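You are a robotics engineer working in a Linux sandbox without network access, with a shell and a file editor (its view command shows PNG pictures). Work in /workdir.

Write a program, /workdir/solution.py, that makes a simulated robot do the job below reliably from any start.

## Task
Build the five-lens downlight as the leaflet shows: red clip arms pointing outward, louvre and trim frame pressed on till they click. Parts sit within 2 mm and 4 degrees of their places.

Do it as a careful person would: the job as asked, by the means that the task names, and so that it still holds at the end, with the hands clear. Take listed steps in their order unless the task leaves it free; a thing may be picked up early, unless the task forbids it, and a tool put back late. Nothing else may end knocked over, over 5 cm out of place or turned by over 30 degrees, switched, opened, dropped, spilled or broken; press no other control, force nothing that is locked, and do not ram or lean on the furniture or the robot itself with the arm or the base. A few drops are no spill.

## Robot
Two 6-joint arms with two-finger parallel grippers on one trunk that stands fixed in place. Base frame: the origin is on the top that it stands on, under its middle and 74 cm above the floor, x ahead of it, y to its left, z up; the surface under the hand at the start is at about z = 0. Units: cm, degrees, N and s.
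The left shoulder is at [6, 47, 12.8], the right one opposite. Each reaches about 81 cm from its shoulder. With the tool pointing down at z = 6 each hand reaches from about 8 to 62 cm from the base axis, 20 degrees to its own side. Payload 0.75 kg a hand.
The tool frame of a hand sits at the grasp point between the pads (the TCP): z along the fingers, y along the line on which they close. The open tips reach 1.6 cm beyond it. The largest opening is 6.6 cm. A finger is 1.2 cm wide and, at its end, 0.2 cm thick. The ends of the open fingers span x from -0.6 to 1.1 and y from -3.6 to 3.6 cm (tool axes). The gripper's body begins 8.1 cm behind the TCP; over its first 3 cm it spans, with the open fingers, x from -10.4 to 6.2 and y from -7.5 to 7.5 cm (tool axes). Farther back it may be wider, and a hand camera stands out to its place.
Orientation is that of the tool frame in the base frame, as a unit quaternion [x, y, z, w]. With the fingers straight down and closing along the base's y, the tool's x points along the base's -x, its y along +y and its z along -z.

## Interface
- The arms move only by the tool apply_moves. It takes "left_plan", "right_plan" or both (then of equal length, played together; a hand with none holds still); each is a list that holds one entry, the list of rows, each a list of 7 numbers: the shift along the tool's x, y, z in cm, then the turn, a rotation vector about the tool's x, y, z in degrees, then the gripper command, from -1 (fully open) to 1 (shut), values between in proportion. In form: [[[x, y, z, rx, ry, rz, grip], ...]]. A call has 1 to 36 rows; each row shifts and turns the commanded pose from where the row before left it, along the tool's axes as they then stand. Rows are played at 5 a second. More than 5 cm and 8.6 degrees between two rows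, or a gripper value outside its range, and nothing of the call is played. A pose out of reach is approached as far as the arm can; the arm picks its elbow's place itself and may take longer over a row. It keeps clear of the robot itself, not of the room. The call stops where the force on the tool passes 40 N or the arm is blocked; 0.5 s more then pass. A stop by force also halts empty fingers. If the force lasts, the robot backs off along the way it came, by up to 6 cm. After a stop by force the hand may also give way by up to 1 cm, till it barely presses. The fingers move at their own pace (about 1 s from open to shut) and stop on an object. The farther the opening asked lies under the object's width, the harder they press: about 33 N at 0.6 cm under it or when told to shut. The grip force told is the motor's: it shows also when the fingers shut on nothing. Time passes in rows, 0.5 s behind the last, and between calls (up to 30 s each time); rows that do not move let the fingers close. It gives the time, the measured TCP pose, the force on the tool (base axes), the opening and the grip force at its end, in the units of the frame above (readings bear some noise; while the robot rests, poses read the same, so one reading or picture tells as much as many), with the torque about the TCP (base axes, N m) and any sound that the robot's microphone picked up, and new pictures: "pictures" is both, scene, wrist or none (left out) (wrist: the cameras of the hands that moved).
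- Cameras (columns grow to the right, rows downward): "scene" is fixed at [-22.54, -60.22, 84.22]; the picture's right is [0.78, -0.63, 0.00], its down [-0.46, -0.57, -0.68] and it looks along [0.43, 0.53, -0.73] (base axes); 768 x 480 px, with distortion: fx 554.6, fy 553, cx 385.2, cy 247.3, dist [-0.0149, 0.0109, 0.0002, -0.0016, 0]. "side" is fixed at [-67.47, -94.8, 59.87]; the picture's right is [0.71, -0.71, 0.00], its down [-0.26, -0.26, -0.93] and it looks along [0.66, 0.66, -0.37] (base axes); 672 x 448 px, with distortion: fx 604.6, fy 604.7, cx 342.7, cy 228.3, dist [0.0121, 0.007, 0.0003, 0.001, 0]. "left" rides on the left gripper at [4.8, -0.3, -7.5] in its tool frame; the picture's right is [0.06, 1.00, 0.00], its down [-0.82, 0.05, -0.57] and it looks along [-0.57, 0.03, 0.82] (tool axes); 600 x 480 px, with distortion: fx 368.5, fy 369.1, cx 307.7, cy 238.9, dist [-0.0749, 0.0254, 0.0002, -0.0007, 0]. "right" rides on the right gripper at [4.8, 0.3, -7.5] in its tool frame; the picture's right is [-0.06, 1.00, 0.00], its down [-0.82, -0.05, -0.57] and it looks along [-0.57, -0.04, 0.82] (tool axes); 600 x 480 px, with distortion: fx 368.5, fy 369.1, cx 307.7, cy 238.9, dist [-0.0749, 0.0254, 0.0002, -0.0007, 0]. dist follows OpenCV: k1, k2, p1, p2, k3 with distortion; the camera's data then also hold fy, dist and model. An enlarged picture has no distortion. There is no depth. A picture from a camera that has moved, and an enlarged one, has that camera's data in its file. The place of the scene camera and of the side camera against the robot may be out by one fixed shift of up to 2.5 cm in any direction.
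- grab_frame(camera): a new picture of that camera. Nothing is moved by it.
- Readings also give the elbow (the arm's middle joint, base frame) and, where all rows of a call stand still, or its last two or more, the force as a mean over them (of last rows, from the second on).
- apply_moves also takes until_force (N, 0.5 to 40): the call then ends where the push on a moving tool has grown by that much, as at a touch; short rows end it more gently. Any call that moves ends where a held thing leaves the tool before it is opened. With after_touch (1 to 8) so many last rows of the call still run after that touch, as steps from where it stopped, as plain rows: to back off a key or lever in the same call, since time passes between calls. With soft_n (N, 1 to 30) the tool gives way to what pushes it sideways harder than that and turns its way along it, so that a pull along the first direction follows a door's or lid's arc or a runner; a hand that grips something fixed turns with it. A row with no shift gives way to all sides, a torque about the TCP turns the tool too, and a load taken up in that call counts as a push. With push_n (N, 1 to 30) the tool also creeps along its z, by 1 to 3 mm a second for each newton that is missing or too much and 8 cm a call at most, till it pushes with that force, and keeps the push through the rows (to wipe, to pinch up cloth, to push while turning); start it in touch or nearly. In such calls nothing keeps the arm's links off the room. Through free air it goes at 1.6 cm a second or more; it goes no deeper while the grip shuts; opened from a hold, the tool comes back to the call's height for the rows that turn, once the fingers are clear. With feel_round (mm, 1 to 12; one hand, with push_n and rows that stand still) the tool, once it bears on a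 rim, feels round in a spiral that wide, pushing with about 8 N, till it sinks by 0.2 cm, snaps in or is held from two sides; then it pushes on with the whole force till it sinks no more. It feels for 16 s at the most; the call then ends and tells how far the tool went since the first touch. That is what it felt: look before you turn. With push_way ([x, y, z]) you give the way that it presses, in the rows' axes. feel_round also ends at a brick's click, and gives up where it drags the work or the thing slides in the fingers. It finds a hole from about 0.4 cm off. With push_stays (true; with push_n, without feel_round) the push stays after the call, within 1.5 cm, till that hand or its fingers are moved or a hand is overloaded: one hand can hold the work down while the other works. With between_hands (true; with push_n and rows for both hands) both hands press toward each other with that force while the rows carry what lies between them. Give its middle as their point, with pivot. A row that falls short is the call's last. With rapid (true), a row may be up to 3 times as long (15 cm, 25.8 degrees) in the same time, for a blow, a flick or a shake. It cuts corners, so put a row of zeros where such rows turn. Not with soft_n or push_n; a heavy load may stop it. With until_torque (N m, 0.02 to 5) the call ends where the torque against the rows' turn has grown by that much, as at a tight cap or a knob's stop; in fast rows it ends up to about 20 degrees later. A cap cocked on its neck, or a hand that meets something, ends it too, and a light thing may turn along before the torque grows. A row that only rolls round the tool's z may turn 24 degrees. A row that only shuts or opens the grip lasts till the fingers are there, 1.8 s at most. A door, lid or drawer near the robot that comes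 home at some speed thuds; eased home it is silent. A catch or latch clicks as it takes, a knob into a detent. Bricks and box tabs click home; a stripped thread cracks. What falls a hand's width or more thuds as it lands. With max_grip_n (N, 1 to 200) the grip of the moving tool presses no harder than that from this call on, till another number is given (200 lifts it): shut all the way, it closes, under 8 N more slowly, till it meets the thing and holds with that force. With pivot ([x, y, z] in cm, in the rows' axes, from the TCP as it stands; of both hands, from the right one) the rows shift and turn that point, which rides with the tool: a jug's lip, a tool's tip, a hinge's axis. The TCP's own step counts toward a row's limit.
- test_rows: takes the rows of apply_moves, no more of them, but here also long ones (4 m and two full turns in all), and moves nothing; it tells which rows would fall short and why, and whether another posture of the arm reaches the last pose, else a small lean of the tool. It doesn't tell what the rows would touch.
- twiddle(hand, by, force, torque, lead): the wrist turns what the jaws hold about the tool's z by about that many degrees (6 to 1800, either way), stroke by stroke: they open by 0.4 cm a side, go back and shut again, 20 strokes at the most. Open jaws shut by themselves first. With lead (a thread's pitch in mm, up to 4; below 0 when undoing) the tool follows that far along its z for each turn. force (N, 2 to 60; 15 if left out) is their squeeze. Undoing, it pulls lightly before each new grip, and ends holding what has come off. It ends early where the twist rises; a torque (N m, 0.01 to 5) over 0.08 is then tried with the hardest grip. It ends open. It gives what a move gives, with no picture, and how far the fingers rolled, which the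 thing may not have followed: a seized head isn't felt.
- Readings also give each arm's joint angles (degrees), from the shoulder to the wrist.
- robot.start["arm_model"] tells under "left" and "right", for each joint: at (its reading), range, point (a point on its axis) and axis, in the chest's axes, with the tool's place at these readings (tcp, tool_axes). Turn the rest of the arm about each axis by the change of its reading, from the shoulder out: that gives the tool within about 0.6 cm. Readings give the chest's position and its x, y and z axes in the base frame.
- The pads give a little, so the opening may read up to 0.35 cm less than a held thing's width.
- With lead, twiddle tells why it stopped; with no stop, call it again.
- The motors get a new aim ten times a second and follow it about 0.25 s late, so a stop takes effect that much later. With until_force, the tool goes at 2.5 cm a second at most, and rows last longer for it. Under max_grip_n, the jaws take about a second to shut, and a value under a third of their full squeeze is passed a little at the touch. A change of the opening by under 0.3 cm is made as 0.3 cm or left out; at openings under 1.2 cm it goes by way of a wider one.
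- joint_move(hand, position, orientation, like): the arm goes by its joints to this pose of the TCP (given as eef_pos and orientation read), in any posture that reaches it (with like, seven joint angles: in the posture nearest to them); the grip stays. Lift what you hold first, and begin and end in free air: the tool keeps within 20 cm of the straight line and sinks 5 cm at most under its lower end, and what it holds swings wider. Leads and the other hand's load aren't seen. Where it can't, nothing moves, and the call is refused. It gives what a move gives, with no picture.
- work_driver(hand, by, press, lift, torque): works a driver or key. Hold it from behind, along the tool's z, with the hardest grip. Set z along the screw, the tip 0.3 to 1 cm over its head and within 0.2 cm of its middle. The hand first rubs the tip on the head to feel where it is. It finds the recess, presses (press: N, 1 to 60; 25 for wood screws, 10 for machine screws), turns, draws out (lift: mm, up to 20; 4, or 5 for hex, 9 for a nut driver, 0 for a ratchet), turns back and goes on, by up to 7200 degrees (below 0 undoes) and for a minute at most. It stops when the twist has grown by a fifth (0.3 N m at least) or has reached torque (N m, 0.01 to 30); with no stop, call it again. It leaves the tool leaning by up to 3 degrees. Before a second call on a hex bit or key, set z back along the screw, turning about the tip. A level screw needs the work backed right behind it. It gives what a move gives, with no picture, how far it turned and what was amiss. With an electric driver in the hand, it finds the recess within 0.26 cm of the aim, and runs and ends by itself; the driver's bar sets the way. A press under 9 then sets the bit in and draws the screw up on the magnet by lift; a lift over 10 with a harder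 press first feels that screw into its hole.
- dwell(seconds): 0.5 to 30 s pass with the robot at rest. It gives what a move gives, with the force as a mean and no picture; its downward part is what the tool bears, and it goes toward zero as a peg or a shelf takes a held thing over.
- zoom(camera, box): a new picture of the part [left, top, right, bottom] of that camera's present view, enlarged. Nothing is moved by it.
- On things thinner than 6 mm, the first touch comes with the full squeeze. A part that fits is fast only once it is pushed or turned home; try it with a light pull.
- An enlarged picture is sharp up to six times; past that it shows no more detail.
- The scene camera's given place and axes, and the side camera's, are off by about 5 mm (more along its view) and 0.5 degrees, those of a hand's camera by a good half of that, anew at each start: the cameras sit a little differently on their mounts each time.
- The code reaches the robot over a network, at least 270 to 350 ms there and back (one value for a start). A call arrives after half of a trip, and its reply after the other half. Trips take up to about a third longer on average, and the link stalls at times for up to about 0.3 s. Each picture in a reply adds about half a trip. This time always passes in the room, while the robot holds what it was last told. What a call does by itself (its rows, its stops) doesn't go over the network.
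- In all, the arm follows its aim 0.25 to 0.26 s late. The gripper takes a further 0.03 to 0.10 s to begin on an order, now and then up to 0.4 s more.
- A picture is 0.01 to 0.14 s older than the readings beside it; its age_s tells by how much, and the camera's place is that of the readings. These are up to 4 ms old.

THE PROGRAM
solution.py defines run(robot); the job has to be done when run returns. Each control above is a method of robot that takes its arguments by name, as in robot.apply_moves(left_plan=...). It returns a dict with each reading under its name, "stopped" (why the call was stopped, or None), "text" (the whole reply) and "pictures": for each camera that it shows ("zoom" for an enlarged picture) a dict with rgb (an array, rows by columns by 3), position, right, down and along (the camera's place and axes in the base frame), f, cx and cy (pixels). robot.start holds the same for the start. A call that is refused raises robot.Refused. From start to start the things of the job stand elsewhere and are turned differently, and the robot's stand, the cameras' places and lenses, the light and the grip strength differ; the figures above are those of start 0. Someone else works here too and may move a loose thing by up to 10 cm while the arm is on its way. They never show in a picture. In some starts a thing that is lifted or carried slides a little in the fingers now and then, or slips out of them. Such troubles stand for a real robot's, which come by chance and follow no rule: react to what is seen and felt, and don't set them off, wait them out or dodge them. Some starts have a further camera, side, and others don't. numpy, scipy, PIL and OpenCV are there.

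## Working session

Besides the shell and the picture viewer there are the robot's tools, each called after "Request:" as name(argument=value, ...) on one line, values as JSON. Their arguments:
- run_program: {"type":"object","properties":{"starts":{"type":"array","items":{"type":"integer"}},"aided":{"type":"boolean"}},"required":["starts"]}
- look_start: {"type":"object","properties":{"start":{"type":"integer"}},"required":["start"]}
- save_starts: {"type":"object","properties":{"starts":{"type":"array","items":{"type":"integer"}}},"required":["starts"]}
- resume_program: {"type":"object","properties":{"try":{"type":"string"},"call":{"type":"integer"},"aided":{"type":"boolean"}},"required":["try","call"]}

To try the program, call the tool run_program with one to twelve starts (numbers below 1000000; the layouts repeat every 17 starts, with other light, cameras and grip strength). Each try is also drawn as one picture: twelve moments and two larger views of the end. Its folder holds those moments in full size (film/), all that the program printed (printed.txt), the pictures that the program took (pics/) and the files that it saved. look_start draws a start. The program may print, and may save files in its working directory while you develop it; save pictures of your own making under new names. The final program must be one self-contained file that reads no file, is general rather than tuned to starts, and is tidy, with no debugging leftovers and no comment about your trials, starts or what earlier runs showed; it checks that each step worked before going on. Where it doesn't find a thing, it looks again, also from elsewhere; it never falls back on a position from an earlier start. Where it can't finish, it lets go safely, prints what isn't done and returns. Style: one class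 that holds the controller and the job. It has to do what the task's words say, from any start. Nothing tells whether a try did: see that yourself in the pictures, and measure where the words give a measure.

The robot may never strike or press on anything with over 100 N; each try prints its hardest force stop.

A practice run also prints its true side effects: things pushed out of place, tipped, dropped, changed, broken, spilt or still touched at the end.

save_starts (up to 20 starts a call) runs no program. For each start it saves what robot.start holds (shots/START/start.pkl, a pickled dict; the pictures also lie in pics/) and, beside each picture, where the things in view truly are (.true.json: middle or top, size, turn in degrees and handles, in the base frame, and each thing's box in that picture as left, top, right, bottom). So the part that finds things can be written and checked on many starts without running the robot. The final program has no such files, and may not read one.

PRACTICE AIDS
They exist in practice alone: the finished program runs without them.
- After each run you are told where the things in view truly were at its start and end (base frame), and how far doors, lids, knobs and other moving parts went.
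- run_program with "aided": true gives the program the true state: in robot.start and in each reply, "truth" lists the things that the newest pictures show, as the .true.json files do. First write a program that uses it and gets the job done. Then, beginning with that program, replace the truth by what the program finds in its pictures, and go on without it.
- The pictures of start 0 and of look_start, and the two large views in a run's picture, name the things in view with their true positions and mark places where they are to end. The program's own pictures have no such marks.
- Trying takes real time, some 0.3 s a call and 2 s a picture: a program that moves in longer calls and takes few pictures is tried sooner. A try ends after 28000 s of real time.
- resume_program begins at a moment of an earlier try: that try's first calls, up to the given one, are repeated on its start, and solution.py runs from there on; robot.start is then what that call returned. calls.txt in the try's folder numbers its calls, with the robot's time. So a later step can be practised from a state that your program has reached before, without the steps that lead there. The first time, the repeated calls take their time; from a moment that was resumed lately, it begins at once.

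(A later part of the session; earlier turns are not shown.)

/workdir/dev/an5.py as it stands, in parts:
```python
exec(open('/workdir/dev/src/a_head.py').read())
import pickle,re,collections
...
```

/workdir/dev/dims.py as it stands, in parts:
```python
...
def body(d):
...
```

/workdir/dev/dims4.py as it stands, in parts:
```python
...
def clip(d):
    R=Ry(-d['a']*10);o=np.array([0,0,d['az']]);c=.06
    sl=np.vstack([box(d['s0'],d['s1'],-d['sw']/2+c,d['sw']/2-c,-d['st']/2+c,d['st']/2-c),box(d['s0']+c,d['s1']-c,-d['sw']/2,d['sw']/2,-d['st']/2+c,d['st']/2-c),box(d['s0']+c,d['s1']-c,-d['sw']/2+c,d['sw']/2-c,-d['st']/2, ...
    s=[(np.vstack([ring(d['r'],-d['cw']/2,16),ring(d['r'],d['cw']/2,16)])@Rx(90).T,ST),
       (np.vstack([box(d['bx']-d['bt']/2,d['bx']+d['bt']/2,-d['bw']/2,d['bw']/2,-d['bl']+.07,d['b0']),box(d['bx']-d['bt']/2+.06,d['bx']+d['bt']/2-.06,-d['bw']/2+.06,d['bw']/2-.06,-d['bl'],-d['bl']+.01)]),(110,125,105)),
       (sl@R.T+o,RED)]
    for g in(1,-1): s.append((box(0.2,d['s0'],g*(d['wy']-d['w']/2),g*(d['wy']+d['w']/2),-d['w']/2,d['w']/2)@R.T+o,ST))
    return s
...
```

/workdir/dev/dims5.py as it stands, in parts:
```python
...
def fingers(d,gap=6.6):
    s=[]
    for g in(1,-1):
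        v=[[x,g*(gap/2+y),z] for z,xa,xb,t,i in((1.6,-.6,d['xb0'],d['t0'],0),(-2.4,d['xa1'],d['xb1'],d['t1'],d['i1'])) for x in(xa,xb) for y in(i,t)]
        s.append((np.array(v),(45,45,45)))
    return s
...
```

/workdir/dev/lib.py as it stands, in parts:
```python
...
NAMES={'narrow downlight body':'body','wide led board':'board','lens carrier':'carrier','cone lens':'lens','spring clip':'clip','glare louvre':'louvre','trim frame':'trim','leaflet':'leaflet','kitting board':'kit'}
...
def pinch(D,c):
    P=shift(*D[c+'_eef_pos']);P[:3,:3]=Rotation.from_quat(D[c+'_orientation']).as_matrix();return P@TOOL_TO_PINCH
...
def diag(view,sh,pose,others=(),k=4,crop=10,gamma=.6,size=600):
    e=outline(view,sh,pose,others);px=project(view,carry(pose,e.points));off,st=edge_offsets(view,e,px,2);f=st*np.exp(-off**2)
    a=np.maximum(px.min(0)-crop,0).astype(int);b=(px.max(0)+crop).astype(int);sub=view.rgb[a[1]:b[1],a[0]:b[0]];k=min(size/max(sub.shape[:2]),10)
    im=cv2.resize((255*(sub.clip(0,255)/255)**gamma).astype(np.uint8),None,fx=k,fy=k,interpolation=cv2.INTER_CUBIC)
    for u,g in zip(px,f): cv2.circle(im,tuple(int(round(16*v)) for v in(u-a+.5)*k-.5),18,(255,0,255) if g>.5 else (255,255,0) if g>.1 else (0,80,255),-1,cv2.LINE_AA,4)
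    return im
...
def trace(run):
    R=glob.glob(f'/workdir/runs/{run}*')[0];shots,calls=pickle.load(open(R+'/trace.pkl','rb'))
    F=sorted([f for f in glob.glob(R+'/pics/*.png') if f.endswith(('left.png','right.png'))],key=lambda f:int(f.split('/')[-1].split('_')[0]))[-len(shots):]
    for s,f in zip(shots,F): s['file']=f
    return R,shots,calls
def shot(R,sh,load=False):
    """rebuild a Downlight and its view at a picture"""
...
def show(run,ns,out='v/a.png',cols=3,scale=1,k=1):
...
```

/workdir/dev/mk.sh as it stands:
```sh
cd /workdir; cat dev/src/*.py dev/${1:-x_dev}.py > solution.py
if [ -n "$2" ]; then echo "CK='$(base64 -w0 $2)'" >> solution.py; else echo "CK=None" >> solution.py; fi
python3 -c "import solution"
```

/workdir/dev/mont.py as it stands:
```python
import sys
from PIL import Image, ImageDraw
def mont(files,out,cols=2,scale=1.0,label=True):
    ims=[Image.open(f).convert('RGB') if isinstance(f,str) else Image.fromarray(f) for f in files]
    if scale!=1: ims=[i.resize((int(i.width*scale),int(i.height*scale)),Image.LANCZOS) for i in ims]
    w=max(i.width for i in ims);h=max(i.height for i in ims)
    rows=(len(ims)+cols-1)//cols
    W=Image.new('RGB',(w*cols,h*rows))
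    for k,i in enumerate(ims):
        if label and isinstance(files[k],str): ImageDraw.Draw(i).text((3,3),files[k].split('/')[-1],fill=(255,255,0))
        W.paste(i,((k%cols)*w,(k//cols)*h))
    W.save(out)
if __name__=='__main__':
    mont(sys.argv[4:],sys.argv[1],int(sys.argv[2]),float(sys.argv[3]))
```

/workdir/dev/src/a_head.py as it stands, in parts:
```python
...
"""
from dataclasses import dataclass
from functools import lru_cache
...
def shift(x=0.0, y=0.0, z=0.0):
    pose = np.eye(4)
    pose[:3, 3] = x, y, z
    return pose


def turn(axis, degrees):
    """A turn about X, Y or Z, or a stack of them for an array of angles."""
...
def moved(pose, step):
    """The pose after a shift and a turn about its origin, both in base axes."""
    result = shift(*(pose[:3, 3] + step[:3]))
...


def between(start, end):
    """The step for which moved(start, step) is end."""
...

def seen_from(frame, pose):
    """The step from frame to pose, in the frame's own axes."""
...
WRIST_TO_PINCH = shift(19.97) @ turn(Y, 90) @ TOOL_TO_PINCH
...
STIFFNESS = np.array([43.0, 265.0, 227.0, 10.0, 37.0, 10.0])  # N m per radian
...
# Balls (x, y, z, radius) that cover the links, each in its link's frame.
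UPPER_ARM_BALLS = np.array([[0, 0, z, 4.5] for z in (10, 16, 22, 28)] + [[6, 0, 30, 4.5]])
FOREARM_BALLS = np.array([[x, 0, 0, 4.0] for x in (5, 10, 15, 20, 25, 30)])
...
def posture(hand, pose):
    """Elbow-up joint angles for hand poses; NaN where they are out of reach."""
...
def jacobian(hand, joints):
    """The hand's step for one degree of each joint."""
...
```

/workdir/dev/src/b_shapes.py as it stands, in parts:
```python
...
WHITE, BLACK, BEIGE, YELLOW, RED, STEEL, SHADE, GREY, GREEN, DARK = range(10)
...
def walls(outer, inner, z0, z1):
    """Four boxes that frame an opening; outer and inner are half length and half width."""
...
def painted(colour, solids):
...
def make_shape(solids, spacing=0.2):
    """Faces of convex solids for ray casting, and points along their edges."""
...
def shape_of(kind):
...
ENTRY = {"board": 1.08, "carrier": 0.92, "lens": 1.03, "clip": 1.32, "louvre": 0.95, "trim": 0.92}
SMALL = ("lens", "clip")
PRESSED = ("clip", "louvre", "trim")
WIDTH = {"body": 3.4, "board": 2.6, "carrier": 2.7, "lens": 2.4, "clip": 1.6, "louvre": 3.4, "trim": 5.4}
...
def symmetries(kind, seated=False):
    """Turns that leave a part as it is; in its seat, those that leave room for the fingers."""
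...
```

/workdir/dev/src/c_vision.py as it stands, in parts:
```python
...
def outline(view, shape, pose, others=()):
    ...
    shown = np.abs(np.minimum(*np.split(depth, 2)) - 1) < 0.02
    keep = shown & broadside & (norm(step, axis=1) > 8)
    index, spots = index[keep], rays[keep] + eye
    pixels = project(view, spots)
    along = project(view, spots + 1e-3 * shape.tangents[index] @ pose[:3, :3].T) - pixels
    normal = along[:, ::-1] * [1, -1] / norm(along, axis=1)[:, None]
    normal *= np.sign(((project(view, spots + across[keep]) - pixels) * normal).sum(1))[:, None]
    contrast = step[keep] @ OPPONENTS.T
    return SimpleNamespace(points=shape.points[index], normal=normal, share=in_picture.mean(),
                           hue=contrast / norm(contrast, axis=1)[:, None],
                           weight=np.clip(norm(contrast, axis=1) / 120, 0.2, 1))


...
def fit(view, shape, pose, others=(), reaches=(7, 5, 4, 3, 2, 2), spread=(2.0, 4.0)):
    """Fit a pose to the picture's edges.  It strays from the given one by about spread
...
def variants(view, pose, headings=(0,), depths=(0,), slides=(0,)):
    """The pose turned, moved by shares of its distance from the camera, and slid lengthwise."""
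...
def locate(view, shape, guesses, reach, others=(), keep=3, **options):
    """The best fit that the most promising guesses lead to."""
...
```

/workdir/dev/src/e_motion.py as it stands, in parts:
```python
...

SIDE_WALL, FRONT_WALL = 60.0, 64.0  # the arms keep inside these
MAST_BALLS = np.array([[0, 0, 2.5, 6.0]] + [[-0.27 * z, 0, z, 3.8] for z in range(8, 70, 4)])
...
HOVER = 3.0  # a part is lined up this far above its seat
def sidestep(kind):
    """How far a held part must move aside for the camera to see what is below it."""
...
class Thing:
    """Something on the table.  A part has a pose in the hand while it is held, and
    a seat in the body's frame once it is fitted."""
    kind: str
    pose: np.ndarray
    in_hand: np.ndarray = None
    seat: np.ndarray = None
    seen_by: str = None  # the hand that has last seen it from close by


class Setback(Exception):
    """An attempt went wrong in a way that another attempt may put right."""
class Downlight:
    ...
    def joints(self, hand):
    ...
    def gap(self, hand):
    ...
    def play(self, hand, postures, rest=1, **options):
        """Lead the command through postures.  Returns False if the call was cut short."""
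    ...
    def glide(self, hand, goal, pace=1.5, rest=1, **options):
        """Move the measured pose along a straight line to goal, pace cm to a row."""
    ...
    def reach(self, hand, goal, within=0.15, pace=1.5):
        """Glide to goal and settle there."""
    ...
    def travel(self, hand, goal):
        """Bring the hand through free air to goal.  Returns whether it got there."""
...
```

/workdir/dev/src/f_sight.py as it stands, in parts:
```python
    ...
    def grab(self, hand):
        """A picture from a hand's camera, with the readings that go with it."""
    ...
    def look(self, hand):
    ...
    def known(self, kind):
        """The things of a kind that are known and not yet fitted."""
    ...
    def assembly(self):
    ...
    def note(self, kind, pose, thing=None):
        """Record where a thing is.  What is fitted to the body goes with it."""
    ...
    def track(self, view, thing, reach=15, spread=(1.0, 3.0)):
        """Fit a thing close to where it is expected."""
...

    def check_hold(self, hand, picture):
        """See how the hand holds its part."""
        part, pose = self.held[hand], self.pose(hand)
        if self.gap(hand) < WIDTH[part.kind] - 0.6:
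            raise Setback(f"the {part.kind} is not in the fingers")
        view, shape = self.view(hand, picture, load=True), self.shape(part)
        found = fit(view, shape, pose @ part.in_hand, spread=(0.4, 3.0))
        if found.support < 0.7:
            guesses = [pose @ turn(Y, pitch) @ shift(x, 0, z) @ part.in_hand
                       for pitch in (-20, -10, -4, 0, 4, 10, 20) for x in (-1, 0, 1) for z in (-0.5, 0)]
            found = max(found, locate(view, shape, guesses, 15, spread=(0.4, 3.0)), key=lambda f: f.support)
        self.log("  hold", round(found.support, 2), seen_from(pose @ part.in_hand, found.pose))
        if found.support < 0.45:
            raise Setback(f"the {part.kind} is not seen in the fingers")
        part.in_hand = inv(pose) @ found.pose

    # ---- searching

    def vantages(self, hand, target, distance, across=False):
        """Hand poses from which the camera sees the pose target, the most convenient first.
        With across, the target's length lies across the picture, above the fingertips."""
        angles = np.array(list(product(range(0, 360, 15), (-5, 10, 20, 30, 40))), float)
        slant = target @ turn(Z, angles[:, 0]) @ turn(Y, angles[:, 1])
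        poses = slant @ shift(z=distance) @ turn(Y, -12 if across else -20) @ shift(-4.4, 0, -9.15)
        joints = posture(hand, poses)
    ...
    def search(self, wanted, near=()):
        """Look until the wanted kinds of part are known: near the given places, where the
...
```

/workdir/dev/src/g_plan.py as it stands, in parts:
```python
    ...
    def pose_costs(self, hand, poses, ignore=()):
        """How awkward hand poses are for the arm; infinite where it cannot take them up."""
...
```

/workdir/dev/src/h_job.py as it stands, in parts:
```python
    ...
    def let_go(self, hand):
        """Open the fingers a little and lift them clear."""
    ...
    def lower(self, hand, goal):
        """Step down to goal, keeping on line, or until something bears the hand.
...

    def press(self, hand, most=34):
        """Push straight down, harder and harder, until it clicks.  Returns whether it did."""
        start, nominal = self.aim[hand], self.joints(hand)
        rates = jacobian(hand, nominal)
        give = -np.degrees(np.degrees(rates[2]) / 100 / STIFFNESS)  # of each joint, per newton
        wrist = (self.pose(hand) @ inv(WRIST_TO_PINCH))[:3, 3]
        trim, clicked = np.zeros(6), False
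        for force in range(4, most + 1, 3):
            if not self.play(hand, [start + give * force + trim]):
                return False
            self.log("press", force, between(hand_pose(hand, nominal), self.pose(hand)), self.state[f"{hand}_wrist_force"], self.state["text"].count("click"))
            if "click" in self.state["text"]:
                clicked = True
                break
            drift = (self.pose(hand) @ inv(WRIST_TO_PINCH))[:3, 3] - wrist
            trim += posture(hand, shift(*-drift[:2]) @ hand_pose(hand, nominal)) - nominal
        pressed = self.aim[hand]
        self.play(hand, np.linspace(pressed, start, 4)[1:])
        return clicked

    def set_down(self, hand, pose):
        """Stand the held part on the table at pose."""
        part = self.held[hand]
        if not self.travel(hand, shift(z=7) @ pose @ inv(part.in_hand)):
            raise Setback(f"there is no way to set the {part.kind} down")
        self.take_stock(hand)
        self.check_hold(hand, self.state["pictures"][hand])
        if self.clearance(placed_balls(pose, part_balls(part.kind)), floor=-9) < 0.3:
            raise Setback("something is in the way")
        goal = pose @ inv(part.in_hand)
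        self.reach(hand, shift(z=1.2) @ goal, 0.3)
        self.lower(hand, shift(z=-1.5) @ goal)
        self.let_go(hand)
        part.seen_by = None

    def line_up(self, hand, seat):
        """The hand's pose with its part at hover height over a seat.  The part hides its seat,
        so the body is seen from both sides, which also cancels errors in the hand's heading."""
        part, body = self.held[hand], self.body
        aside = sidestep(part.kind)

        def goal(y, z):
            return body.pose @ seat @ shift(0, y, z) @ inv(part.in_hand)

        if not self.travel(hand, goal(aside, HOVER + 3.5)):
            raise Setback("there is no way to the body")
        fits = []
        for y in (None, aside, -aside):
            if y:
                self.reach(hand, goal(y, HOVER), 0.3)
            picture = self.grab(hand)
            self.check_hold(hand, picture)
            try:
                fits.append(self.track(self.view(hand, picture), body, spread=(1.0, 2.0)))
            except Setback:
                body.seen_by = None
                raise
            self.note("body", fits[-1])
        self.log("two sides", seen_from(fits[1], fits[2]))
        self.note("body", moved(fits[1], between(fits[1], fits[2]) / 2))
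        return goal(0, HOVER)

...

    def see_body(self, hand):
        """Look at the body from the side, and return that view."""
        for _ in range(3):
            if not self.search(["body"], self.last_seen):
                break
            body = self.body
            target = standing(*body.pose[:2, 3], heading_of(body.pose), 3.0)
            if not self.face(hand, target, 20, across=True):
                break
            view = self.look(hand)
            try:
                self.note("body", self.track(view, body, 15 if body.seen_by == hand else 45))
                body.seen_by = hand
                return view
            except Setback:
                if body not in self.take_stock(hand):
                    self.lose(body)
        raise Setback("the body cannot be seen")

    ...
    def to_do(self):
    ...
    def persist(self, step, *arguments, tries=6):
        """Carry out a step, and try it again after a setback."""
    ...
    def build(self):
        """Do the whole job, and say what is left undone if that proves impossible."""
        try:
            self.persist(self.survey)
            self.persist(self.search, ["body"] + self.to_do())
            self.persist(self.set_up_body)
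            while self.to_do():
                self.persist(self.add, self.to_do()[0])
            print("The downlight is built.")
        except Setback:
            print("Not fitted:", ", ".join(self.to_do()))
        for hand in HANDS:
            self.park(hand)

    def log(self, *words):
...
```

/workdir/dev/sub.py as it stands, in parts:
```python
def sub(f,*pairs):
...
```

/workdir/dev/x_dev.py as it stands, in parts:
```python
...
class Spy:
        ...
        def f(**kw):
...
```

View /workdir/v/a.png

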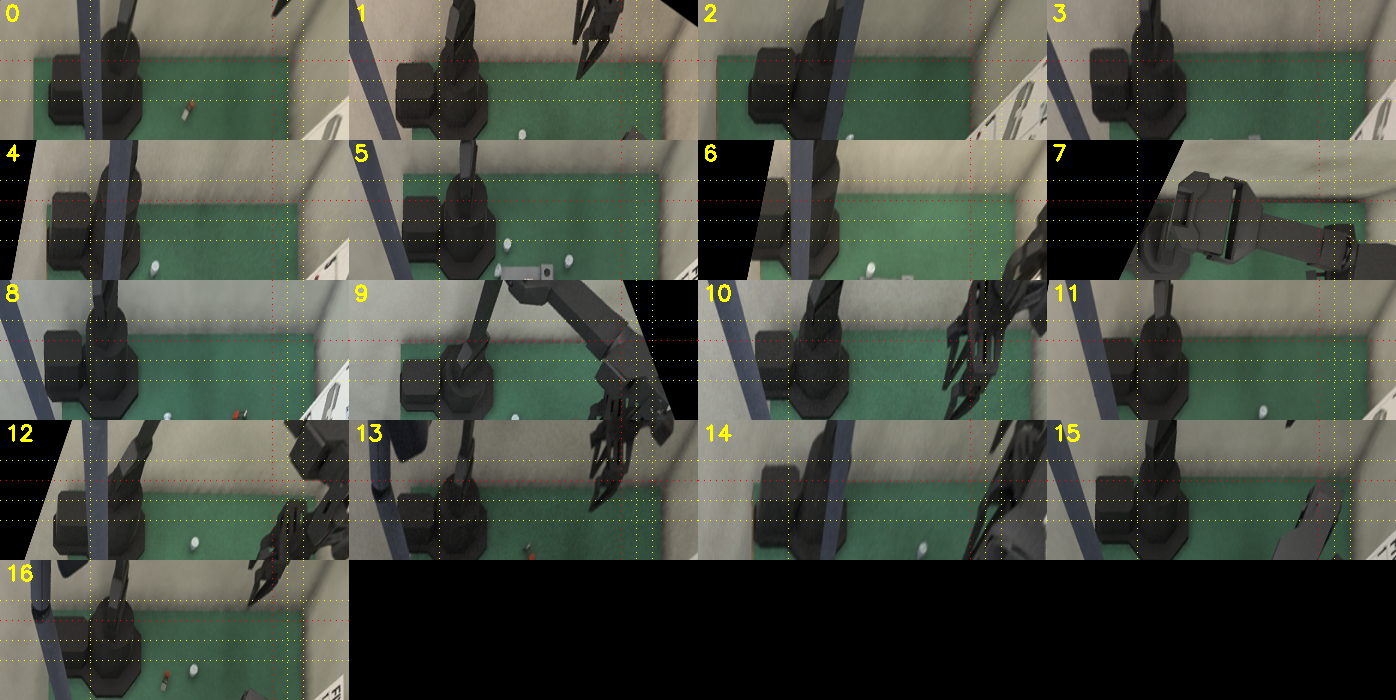

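```bash
cd /workdir && python3 - <<'E'
exec(open('dev/sub.py').read())
sub('a_head.py','''UPPER_ARM_BALLS = np.array([[0, 0, z, 4.5] for z in (10, 16, 22, 28)] + [[6, 0, 30, 4.5]])''','''UPPER_ARM_BALLS = np.array([[0, 0, z, 4.5] for z in (10, 16, 22)]
                           + [[x, y, 30, 3.2] for x in (0.5, 6) for y in (-2.5, 2.5)])''')
sub('e_motion.py','SIDE_WALL, FRONT_WALL = 60.0, 64.0','SIDE_WALL, FRONT_WALL = 57.5, 64.0')
sub('b_shapes.py','PRESSED = ("clip", "louvre", "trim")','PRESSED = ("louvre", "trim")')
sub('c_vision.py','''    return SimpleNamespace(points=shape.points[index], normal=normal, share=in_picture.mean(),
                           hue=contrast / norm(contrast, axis=1)[:, None],
                           weight=np.clip(norm(contrast, axis=1) / 120, 0.2, 1))''','''    weight = np.clip(norm(contrast, axis=1) / 120, 0.2, 1)
    crosswise = np.abs(shape.tangents[index, X]) < 0.7  # these few alone fix a long part lengthwise
    weight[crosswise] *= np.clip(0.5 * weight[~crosswise].sum() / (weight[crosswise].sum() + 1), 1, 4)
    return SimpleNamespace(points=shape.points[index], normal=normal, share=in_picture.mean(),
                           hue=contrast / norm(contrast, axis=1)[:, None], weight=weight)''')
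s=open('dev/src/f_sight.py').read()
a=s.index('    def check_hold');b=s.index('    # ---- searching')
s=s[:a]+'''    def check_hold(self, hand, picture):
        """See how the hand holds its part.  Returns whether the part has slid in the fingers."""
        part, pose = self.held[hand], self.pose(hand)
        if self.gap(hand) < WIDTH[part.kind] - 0.6:
            raise Setback(f"the {part.kind} is not in the fingers")
        view, shape, before = self.view(hand, picture, load=True), self.shape(part), pose @ part.in_hand
        behind = [(self.shape(thing), thing.pose) for thing in self.things
                  if thing is not part and thing.seat is None and norm((thing.pose - pose)[:2, 3]) < 40]
        kept = fit(view, shape, before, behind, reaches=(3, 2), spread=(0.01, 0.1))
        found = fit(view, shape, before, behind, spread=(0.4, 3.0))
        if max(kept.support, found.support) < 0.72 or norm(between(before, found.pose)[:3]) > 0.15:
            guesses = [pose @ turn(Y, pitch) @ shift(x, 0, z) @ part.in_hand
                       for pitch in (-20, -10, -4, 0, 4, 10, 20) for x in (-1, 0, 1) for z in (-0.5, 0)]
            found = max(found, locate(view, shape, guesses, 15, behind, keep=5, spread=(0.4, 3.0)),
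                        key=lambda f: f.support)
        if found.support < kept.support + 0.03:
            found = kept
        self.log("  hold", round(kept.support, 2), round(found.support, 2), seen_from(before, found.pose))
        if found.support < 0.45:
            raise Setback(f"the {part.kind} is not seen in the fingers")
        part.in_hand = inv(pose) @ found.pose
        return norm(between(before, found.pose) / [1, 1, 1, 10, 10, 10]) > 0.15

'''+s[b:]
open('dev/src/f_sight.py','w').write(s)
s=open('dev/src/h_job.py').read()
a=s.index('    def press');b=s.index('    def set_down')
s=s[:a]+'''    def press(self, hand, most, sink):
        """Push straight down, harder and harder up to most newtons, until it snaps or the hand
        has sunk by sink.  Returns whether it snapped."""
        start, nominal, top = self.aim[hand], self.joints(hand), self.pose(hand)
        give = -np.degrees(np.degrees(jacobian(hand, nominal)[2]) / 100 / STIFFNESS)  # per newton
        trim, snapped = np.zeros(6), False
        for force in range(4, most + 1, 2):
            free = self.play(hand, [start + give * force + trim])
            snapped = bool(re.search("heard:.*(snap|click)", self.state["text"]))
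            self.log("press", force, between(top, self.pose(hand)), self.state[f"{hand}_wrist_force"], snapped)
            if not free:
                return snapped
            if snapped or (top - self.pose(hand))[2, 3] > sink:
                break
            drift = ((self.pose(hand) - top) @ inv(WRIST_TO_PINCH))[:2, 3]
            trim += posture(hand, shift(*-drift) @ top) - nominal
        self.play(hand, np.linspace(self.aim[hand], start, 4)[1:])
        return snapped

    def press_home(self, hand, part):
        """Press on the rim of a part that lies on its seat with both fingertips."""
        self.opening[hand] = PRESSED[part.kind]
        self.note("body", self.body.pose)
        touches = part.pose @ symmetries(part.kind)[:, None] @ shift(z=shape_of(part.kind).high[2]) @ turn(Y, [0, 5, -5])
        costs = self.pose_costs(hand, touches, self.assembly())
        touch = inv(part.pose) @ touches[np.unravel_index(costs.argmin(), costs.shape)]
        if not self.travel(hand, part.pose @ touch @ shift(z=6)):
            raise Setback(f"there is no way to the {part.kind}")
        for height in (3.0, 0.6):
            self.note("body", self.track(self.look(hand), self.body, 21))
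            self.reach(hand, part.pose @ touch @ shift(z=height), 0.1)
        self.lower(hand, shift(z=-0.5) @ part.pose @ touch)
        part.fast = self.press(hand, 36, 0.5)
        self.glide(hand, shift(z=5) @ self.pose(hand), 1.0)
        if not part.fast:
            raise Setback(f"the {part.kind} did not click")

'''+s[b:]
a=s.index('    def line_up');b=s.index('    def see_body')
s=s[:a]+'''    def over_seat(self, hand, seat, aside=0.0, height=0.0):
        """The hand's pose when its part is that far beside and above a seat."""
        return self.body.pose @ seat @ shift(0, aside, height) @ inv(self.held[hand].in_hand)

    def line_up(self, hand, seat):
        """Find the body exactly, and bring the held part over a seat.  The part hides its seat,
        so the body is seen from both sides, which also cancels errors in the hand's heading."""
        aside = sidestep(self.held[hand].kind)
        if not self.travel(hand, self.over_seat(hand, seat, aside, HOVER + 3.5)):
            raise Setback("there is no way to the body")
        fits = []
        for y in (None, aside, -aside):
            if y:
                self.reach(hand, self.over_seat(hand, seat, y, HOVER), 0.3)
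            picture = self.grab(hand)
            self.check_hold(hand, picture)
            self.body.seen_by = None
            fits.append(self.track(self.view(hand, picture), self.body, spread=(1.0, 2.0)))
            self.note("body", fits[-1]).seen_by = hand
        self.log("two sides", seen_from(fits[1], fits[2]))
        self.note("body", moved(fits[1], between(fits[1], fits[2]) / 2))
        self.reach(hand, self.over_seat(hand, seat, height=HOVER), 0.2)

    def place(self, hand, seat):
        """Put the held part into a seat, given in the body's frame, and let go of it."""
        part = self.held[hand]
        self.line_up(hand, seat)
        for _ in range(3):
            self.reach(hand, self.over_seat(hand, seat, height=ENTRY[part.kind] + 0.5), 0.05, 0.8)
            if not self.check_hold(hand, self.grab(hand)):
                break
        self.log("entry", between(self.pose(hand), self.over_seat(hand, seat)))
        self.lower(hand, self.over_seat(hand, seat, height=-0.15))
        self.check_hold(hand, self.grab(hand))
        error = seen_from(self.body.pose @ seat, self.pose(hand) @ part.in_hand)
        self.log("lowered", error)
        if error[2] > 0.6 or part.kind not in SMALL and error[2] + 0.12 * abs(error[4]) > 0.7:
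            self.glide(hand, shift(z=4) @ self.pose(hand), 0.8)
            raise Setback(f"the {part.kind} did not go in")
        part.fast = part.kind not in PRESSED or self.press(hand, 24, 0.25)
        self.let_go(hand)

'''+s[b:]
s=s.replace('''            while self.to_do():
                self.persist(self.add, self.to_do()[0])
''','''            while self.to_do():
                self.persist(self.add, self.to_do()[0])
                for part in self.assembly()[1:]:
                    if part.kind in PRESSED and not part.fast:
                        self.persist(self.press_home, self.body.seen_by, part)
''')
open('dev/src/h_job.py','w').write(s)
sub('b_shapes.py','PRESSED = ("louvre", "trim")','PRESSED = {"louvre": 2.75, "trim": 3.0}  # the opening at which the fingertips bear on the rim')
sub('a_head.py','from dataclasses import dataclass','import re\nfrom dataclasses import dataclass')
sub('e_motion.py','    seen_by: str = None','    fast: bool = False  # whether it has clicked\n    seen_by: str = None')
E
sh dev/mk.sh x_dev runs/022_start11/ck_67.pkl; ls runs/022_start11/ck*; sed -n '1,3p;730,735p' runs/022_start11/calls.txt
```

```text
runs/022_start11/ck_0.pkl
runs/022_start11/ck_129.pkl
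runs/022_start11/ck_233.pkl
runs/022_start11/ck_316.pkl
runs/022_start11/ck_402.pkl
runs/022_start11/ck_67.pkl
runs/022_start11/ck_87.pkl
1 1.4 s apply_moves
2 2.1 s test_rows
3 4.1 s apply_moves
730 1261.1 s joint_move
731 1261.5 s test_rows
732 1265.8 s apply_moves
733 1266.8 s apply_moves
734 1269.2 s test_rows
735 1273.5 s apply_moves
```

Request:
resume_program(try="022_start11", call=733, aided=true)

```text
start 11: the program ran to its end; ended at 1638 s after 200 calls; force stops 1, the hardest at 40 N; side effects: none; picture: runs/023_start11/film.png
truly, at the start (base frame, cm): narrow downlight body middle [35.2, 7.4, 1.4], turned 168.0 degrees; wide led board middle [31.5, 24.2, 1.7], turned -90.0 degrees; lens carrier middle [10.1, -27.0, 0.7], turned -152.0 degrees; cone lens middle [20.5, 13.7, 0.8], turned -98.0 degrees; cone lens middle [39.4, 38.5, 0.8], turned -83.0 degrees; cone lens middle [17.2, 1.5, 0.8], turned -49.0 degrees; cone lens middle [18.7, 27.9, 0.8], turned 95.0 degrees; cone lens middle [30.7, -7.4, 0.8], turned -96.0 degrees; spring clip middle [26.2, -0.8, 0.3], turned -28.0 degrees; spring clip middle [45.8, 26.2, 0.3], turned -13.0 degrees; glare louvre middle [27.3, -19.5, 1.3], turned 154.0 degrees; trim frame middle [53.3, -37.9, 0.6], turned 84.0 degrees; kitting board middle [31.5, 24.2, 1.0], turned -90.0 degrees
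truly, at the end (base frame, cm): narrow downlight body middle [36.4, -2.6, 1.4], turned -90.0 degrees; wide led board middle [36.4, -2.6, 2.0], turned 90.0 degrees; lens carrier middle [36.4, -2.6, 2.7], turned 90.0 degrees; cone lens middle [36.5, 0.1, 3.1], turned -154.0 degrees; cone lens middle [36.5, 2.8, 3.1], turned 159.0 degrees; cone lens middle [36.4, -5.3, 3.1], turned -117.0 degrees; cone lens middle [36.5, -2.7, 3.1], turned -127.0 degrees; cone lens middle [36.4, -8.0, 3.1], turned -56.0 degrees; spring clip middle [36.4, -12.1, 2.0], turned -90.0 degrees; spring clip middle [36.5, 6.8, 2.0], turned 90.0 degrees; glare louvre middle [36.4, -2.6, 4.1], turned -91.0 degrees; trim frame middle [36.4, -2.6, 5.1], turned 89.0 degrees; kitting board middle [31.5, 24.2, 1.0], turned -90.0 degrees
Setback: the trim does not sit right.
Setback: the arm was stopped.
The downlight is built.
```

```bash
cd /workdir; cut -c1-200 runs/023_start11/log.txt | head -70
```

```text
0 1267s == add trim
0 1267s fetch trim right 1.6 [ 53.3  -38.99  -0.07]
7 1281s   track trim 0.93 [ 0.04 -0.01 -0.06  0.34  0.09  0.11]
10 1285s   track trim 0.78 [ 0.01 -0.01  0.02 -0.04  0.03 -0.15]
20 1299s   hold 0.73 0.73 [-0.    0.01  0.   -0.03  0.07 -0.01]
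20 1299s in hand [  0.12  -0.01   0.62   0.05 -10.04   0.03] 5.31
23 1306s   hold 0.73 0.73 [-0.    0.    0.   -0.02  0.03 -0.  ]
23 1306s   track body 0.73 [ 0.06 -0.08  0.08 -0.77  0.44  0.16]
25 1310s   hold 0.06 0.76 [ 0.    0.01 -0.48  0.18  0.14 -0.15]
25 1310s   track body 0.74 [-0.03  0.01 -0.    0.1   0.19 -0.46]
27 1319s   hold 0.76 0.76 [ 0.    0.    0.    0.   -0.01 -0.  ]
27 1319s   track body 0.64 [-0.38  0.11  0.16  0.75  0.14  0.06]
27 1319s two sides [-0.38  0.11  0.16  0.75  0.14  0.06]
38 1336s   hold 0.77 0.77 [-0.   -0.    0.    0.01 -0.01 -0.01]
38 1336s entry [-0.04  0.02 -1.32  0.01  0.06  0.02]
47 1347s   hold 0.65 0.84 [-0.02  0.    0.06  0.52  0.2  -0.01]
47 1347s lowered [-0.15  0.13  0.17  0.3   0.37 -0.01]
48 1349s press 4 [-0.01 -0.   -0.01 -0.16  0.01  0.  ] [3.6, 1.8, 8.8] False
49 1350s press 6 [-0.02 -0.01 -0.01 -0.24 -0.09  0.16] [4.0, 5.2, 10.7] False
50 1352s press 8 [-0.02 -0.01 -0.02 -0.16 -0.17  0.15] [4.2, 7.0, 12.6] False
51 1353s press 10 [-0.01 -0.03 -0.03 -0.49 -0.49  0.29] [7.7, 10.8, 14.6] False
52 1354s press 12 [-0.01 -0.04 -0.04 -0.49 -0.51  0.45] [4.3, 7.8, 15.6] False
53 1356s press 14 [-0.01 -0.03 -0.05 -0.67 -0.69  0.68] [0.7, 5.8, 16.2] False
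54 1357s press 16 [-0.   -0.04 -0.06 -0.59 -0.79  0.84] [3.0, 9.2, 18.6] False
55 1358s press 18 [ 0.01 -0.1  -0.13 -0.76 -0.85  1.48] [5.9, 14.7, 20.8] False
56 1359s press 20 [ 0.01 -0.13 -0.24 -0.93 -0.87  1.81] [3.5, 13.0, 20.1] False
57 1361s press 22 [ 0.01 -0.23 -0.42 -1.25 -0.88  1.97] [1.4, 12.7, 20.6] False
64 1373s   track body 0.49 [ 0.25 -0.21 -0.08 -0.57 -0.34  0.12]
64 1373s inspect trim 0.68 [-0.01  0.11  0.25 -0.74  0.04 -0.67]
64 1373s SETBACK the trim does not sit right
64 1373s == add trim
64 1373s fetch trim right 1.8 [37.21 -2.88  4.66]
69 1392s   track trim 0.88 [ 0.24 -0.04 -0.04 -0.69  3.42  0.22]
73 1398s   track trim 0.85 [ 0.01 -0.   -0.01 -0.24  0.25 -0.08]
83 1413s   hold 0.71 0.71 [-0.    0.   -0.   -0.03  0.02  0.01]
83 1413s in hand [-0.02 -0.01  0.47  0.22  0.53 -0.1 ] 5.31
86 1417s   hold 0.72 0.72 [-0.    0.   -0.   -0.03  0.02  0.  ]
86 1417s   track body 0.81 [ 0.13 -0.06  0.08  0.16  0.3  -0.44]
87 1417s REPLY stopped in row 3 (right hand): the held thing left the tool; the commanded pose is now the measured one ['stops so far: 2, the hardest at 41 N', 'stopped in row 3 (right hand): the held
87 1420s SETBACK the arm was stopped
88 1422s == add trim
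92 1427s fetch trim right 5.2 [29.98 -2.69  0.07]
98 1456s   track trim 0.85 [-0.04 -0.13 -0.01 -0.11 -0.11  0.1 ]
102 1470s   track trim 0.9 [ 0.03 -0.02 -0.    0.08 -0.03 -0.11]
104 1474s   track trim 0.8 [-0.01 -0.01 -0.02  0.01 -0.04  0.07]
115 1490s   hold 0.23 0.72 [ 0.06  0.14 -0.    0.05  0.09  0.82]
115 1490s in hand [-4.48 -0.01  0.56 -0.17 -0.12 -1.55] 5.32
118 1494s   hold 0.71 0.71 [-0.   -0.    0.    0.    0.   -0.01]
129 1517s fetch trim right 0.7 [27.94 -0.   -0.08]
134 1532s   track trim 0.86 [ 0.02 -0.   -0.05 -0.09  0.31  0.1 ]
141 1542s   track trim 0.82 [-0.01  0.03 -0.02 -0.24 -0.02 -0.06]
152 1558s   hold 0.72 0.72 [ 0.    0.01 -0.   -0.01 -0.07 -0.11]
152 1558s in hand [-0.1  -0.01  0.39  0.3   0.09 -0.09] 5.31
155 1562s   hold 0.71 0.71 [ 0.    0.   -0.   -0.   -0.01 -0.02]
155 1562s   track body 0.84 [-0.06  0.28 -0.11  0.7  -0.08  0.3 ]
157 1566s   hold 0.73 0.73 [ 0.   -0.    0.    0.   -0.01 -0.02]
157 1566s   track body 0.79 [-0.04 -0.12  0.05 -0.71  0.27  0.25]
159 1572s   hold 0.75 0.75 [ 0.    0.    0.   -0.   -0.01  0.  ]
159 1572s   track body 0.64 [-0.36  0.26 -0.02  1.34 -0.01 -0.36]
159 1572s two sides [-0.36  0.26 -0.02  1.34 -0.01 -0.36]
171 1589s   hold 0.75 0.75 [ 0.   -0.    0.    0.    0.   -0.01]
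171 1589s entry [-0.03  0.02 -1.63  0.28 -0.15  0.18]
181 1602s   hold 0.81 0.81 [-0.   -0.    0.01  0.    0.08 -0.04]
181 1602s lowered [-0.03  0.    0.12  0.46  0.69 -0.11]
182 1604s press 4 [-0.   -0.01 -0.01 -0.16  0.17 -0.  ] [-7.1, -9.2, 5.8] False
183 1606s press 6 [-0.   -0.   -0.02  0.    0.    0.  ] [-3.7, -4.8, 8.4] False
184 1607s press 8 [ 0.01  0.01 -0.03  0.08 -0.08  0.  ] [4.1, 5.5, 15.1] False
185 1608s press 10 [ 0.02  0.02 -0.03  0.24 -0.25  0.01] [2.1, 3.4, 15.3] False
186 1609s press 12 [ 0.01  0.03 -0.04  0.16 -0.17  0.  ] [-4.7, -7.1, 16.2] False
187 1611s press 14 [ 0.02  0.02 -0.05  0.08 -0.08  0.  ] [-5.0, -6.1, 17.4] False
```

```bash
cd /workdir && cut -c1-200 runs/023_start11/log.txt | tail -n +71; cat > /tmp/a.py <<'E'
exec(open('/workdir/dev/lib.py').read())
R,S,C=trace('023')
for n,k,o,aim in C:
    if n in (46,57,60,64,87,181,200) and k=='apply_moves':
        P=pinch(o,'right');T={NAMES[t['name']]:t for t in o.get('truth',[]) if t['name'] in NAMES}
        print(n,P[:3,3],o['right_finger_gap'],[(T[k]['centre'],T[k]['yaw'],T[k]['tilt'],T[k]['foot_top_z']) for k in('louvre','trim') if k in T])
show('023',[27,38,47,64,159,200])
E
python3 /tmp/a.py
```

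```text
188 1612s press 16 [ 0.02  0.02 -0.06 -0.32  0.01  0.08] [-5.3, -7.2, 17.4] False
189 1613s press 18 [ 0.04  0.01 -0.08  0.07 -0.25  0.17] [4.6, 7.1, 22.9] False
190 1614s press 20 [ 0.03  0.01 -0.09  0.07 -0.24  0.17] [-2.1, -1.4, 22.5] False
191 1614s REPLY None ['heard: snap', 'stops so far: 2, the hardest at 41 N']
191 1616s press 22 [-0.02 -0.01 -0.21 -0.16  0.01  0.17] [-4.2, -4.7, 21.9] True
198 1628s   track body 0.58 [ 0.13  0.01 -0.08 -0.31 -0.31  0.51]
198 1628s inspect trim 0.7 [ 0.01  0.07  0.14 -0.47  0.06 -0.64]
200 1638s cpu 84
46 [36.68 -3.17  5.73] 5.3 [([36.5, -2.6, 4.1], -90.0, 0, [2.8, 5.4]), ([36.4, -2.6, 5.2], 90.0, 0, [4.6, 5.8])]
57 [36.69 -3.41  5.32] 5.32 [([36.5, -2.6, 4.1], -90.0, 0, [2.8, 5.4]), ([36.4, -2.7, 5.2], 90.0, 0, [4.6, 5.8])]
60 [36.07 -3.64  6.05] 6.33 [([36.4, -2.6, 4.1], -91.0, 0, [2.8, 5.4]), ([36.4, -2.6, 5.2], 89.0, 0, [4.6, 5.8])]
64 [35.67 -3.56 12.31] 6.6 [([36.4, -2.6, 4.1], -91.0, 0, [2.8, 5.4]), ([36.4, -2.6, 5.2], 89.0, 0, [4.6, 5.8])]
87 [30.76 -3.38  8.26] 4.4 [([36.4, -2.7, 4.1], -91.0, 0, [2.8, 5.4]), ([29.3, -2.6, 0.6], 89.0, 0, [0.0, 1.2])]
181 [36.71 -3.44  5.15] 5.31 [([36.5, -2.6, 4.1], -91.0, 0, [2.8, 5.4]), ([36.5, -2.6, 5.3], 89.0, 0, [4.6, 5.9])]
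200 [ 31.34 -46.54  21.59] 6.6 [([36.4, -2.6, 4.1], -91.0, 0, [2.8, 5.4]), ([36.4, -2.6, 5.1], 89.0, 0, [4.5, 5.7])]
```

View /workdir/v/a.png

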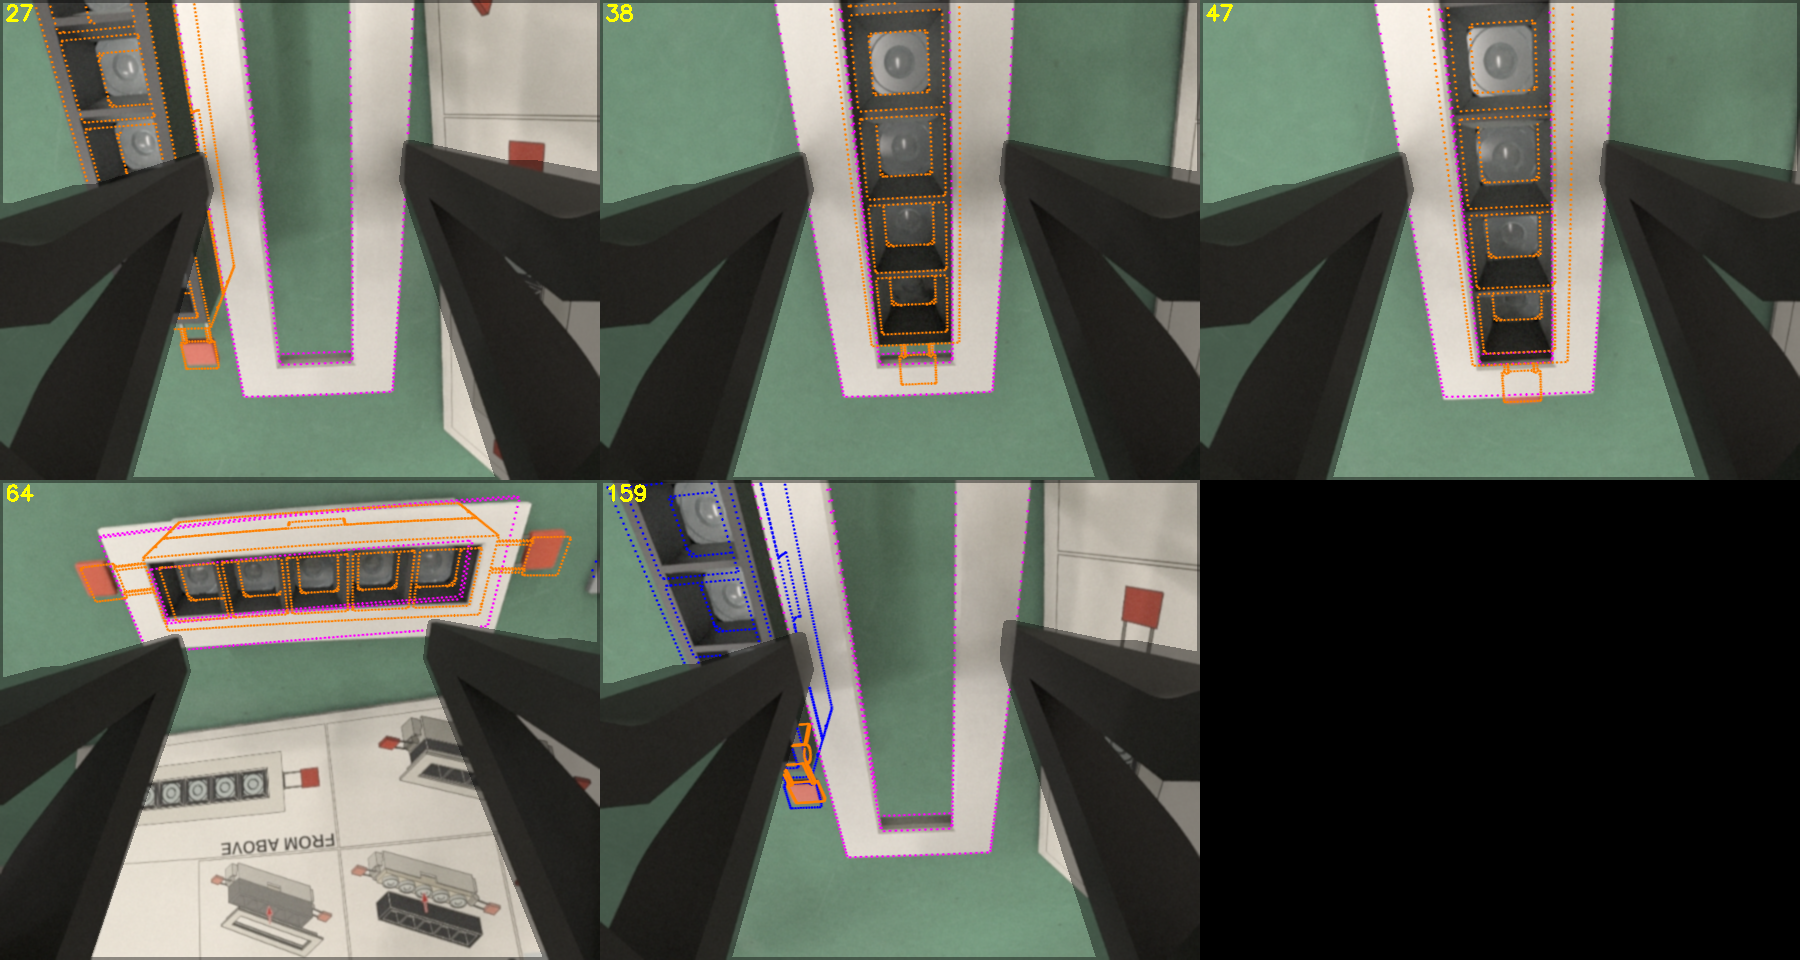

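```bash
cd /workdir && cat > /tmp/a.py <<'E'
exec(open('/workdir/dev/lib.py').read())
R,S,C=trace('023')
def mk(P):
    fl=[np.vstack(c) for c in zip(walls((P['ox'],P['oy']),(P['bx'],P['by']),P['z'],P['z']),walls((P['ox'],P['oy']),(P['bx']+P['c'],P['by']+P['c']),1.2,1.2))]
    return make_shape(painted(WHITE,fl+walls((7.45,1.95),(7.25,1.75),0,P['z'])))
P=dict(ox=8.15,oy=2.7,bx=6.65,by=1.25,c=0.0,z=.92);D=[]
for sh in S:
    if sh['n'] in (4,7,10,20,25,92,95,98,102,104,132,134,141,157):
        d,v,p=shot(R,sh,True);h=d.held[sh['hand']];k=d.known('trim')
        if not k: continue
        pose=sh['pose']@h.in_hand if h else k[0].pose
        f=locate(v,mk(P),variants(v,pose,(0,),(-.04,0,.04)),21);print(sh['n'],round(f.support,2),end='; ')
        if f.support>.6: D.append([v,f.pose,sh])
def total(P):
    s=mk(P);return np.mean([fit(v,s,pose,reaches=(4,3,2,2),spread=(.4,3)).support for v,pose,_ in D])
print()
for c in (0,.05,.1,.15,.2): print(c,[round(float(total(dict(P,c=c,bx=6.65+e,by=1.25+e))),2) for e in (-.1,-.05,0,.05,.1)])
s=mk(P);mont([diag(v,s,pose,size=800) for v,pose,_ in D[1:8:2]],'v/a.png',4,1)
E
python3 /tmp/a.py
```

```text
7 0.87; 10 0.78; 20 0.74; 25 0.75; 95 0.87; 98 0.86; 102 0.9; 104 0.8; 132 0.89; 134 0.86; 141 0.81; 157 0.73; 
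0 [0.56, 0.64, 0.83, 0.69, 0.65]
0.05 [0.56, 0.61, 0.72, 0.73, 0.58]
0.1 [0.6, 0.55, 0.75, 0.73, 0.56]
0.15 [0.54, 0.57, 0.75, 0.71, 0.55]
0.2 [0.56, 0.58, 0.73, 0.7, 0.55]
```

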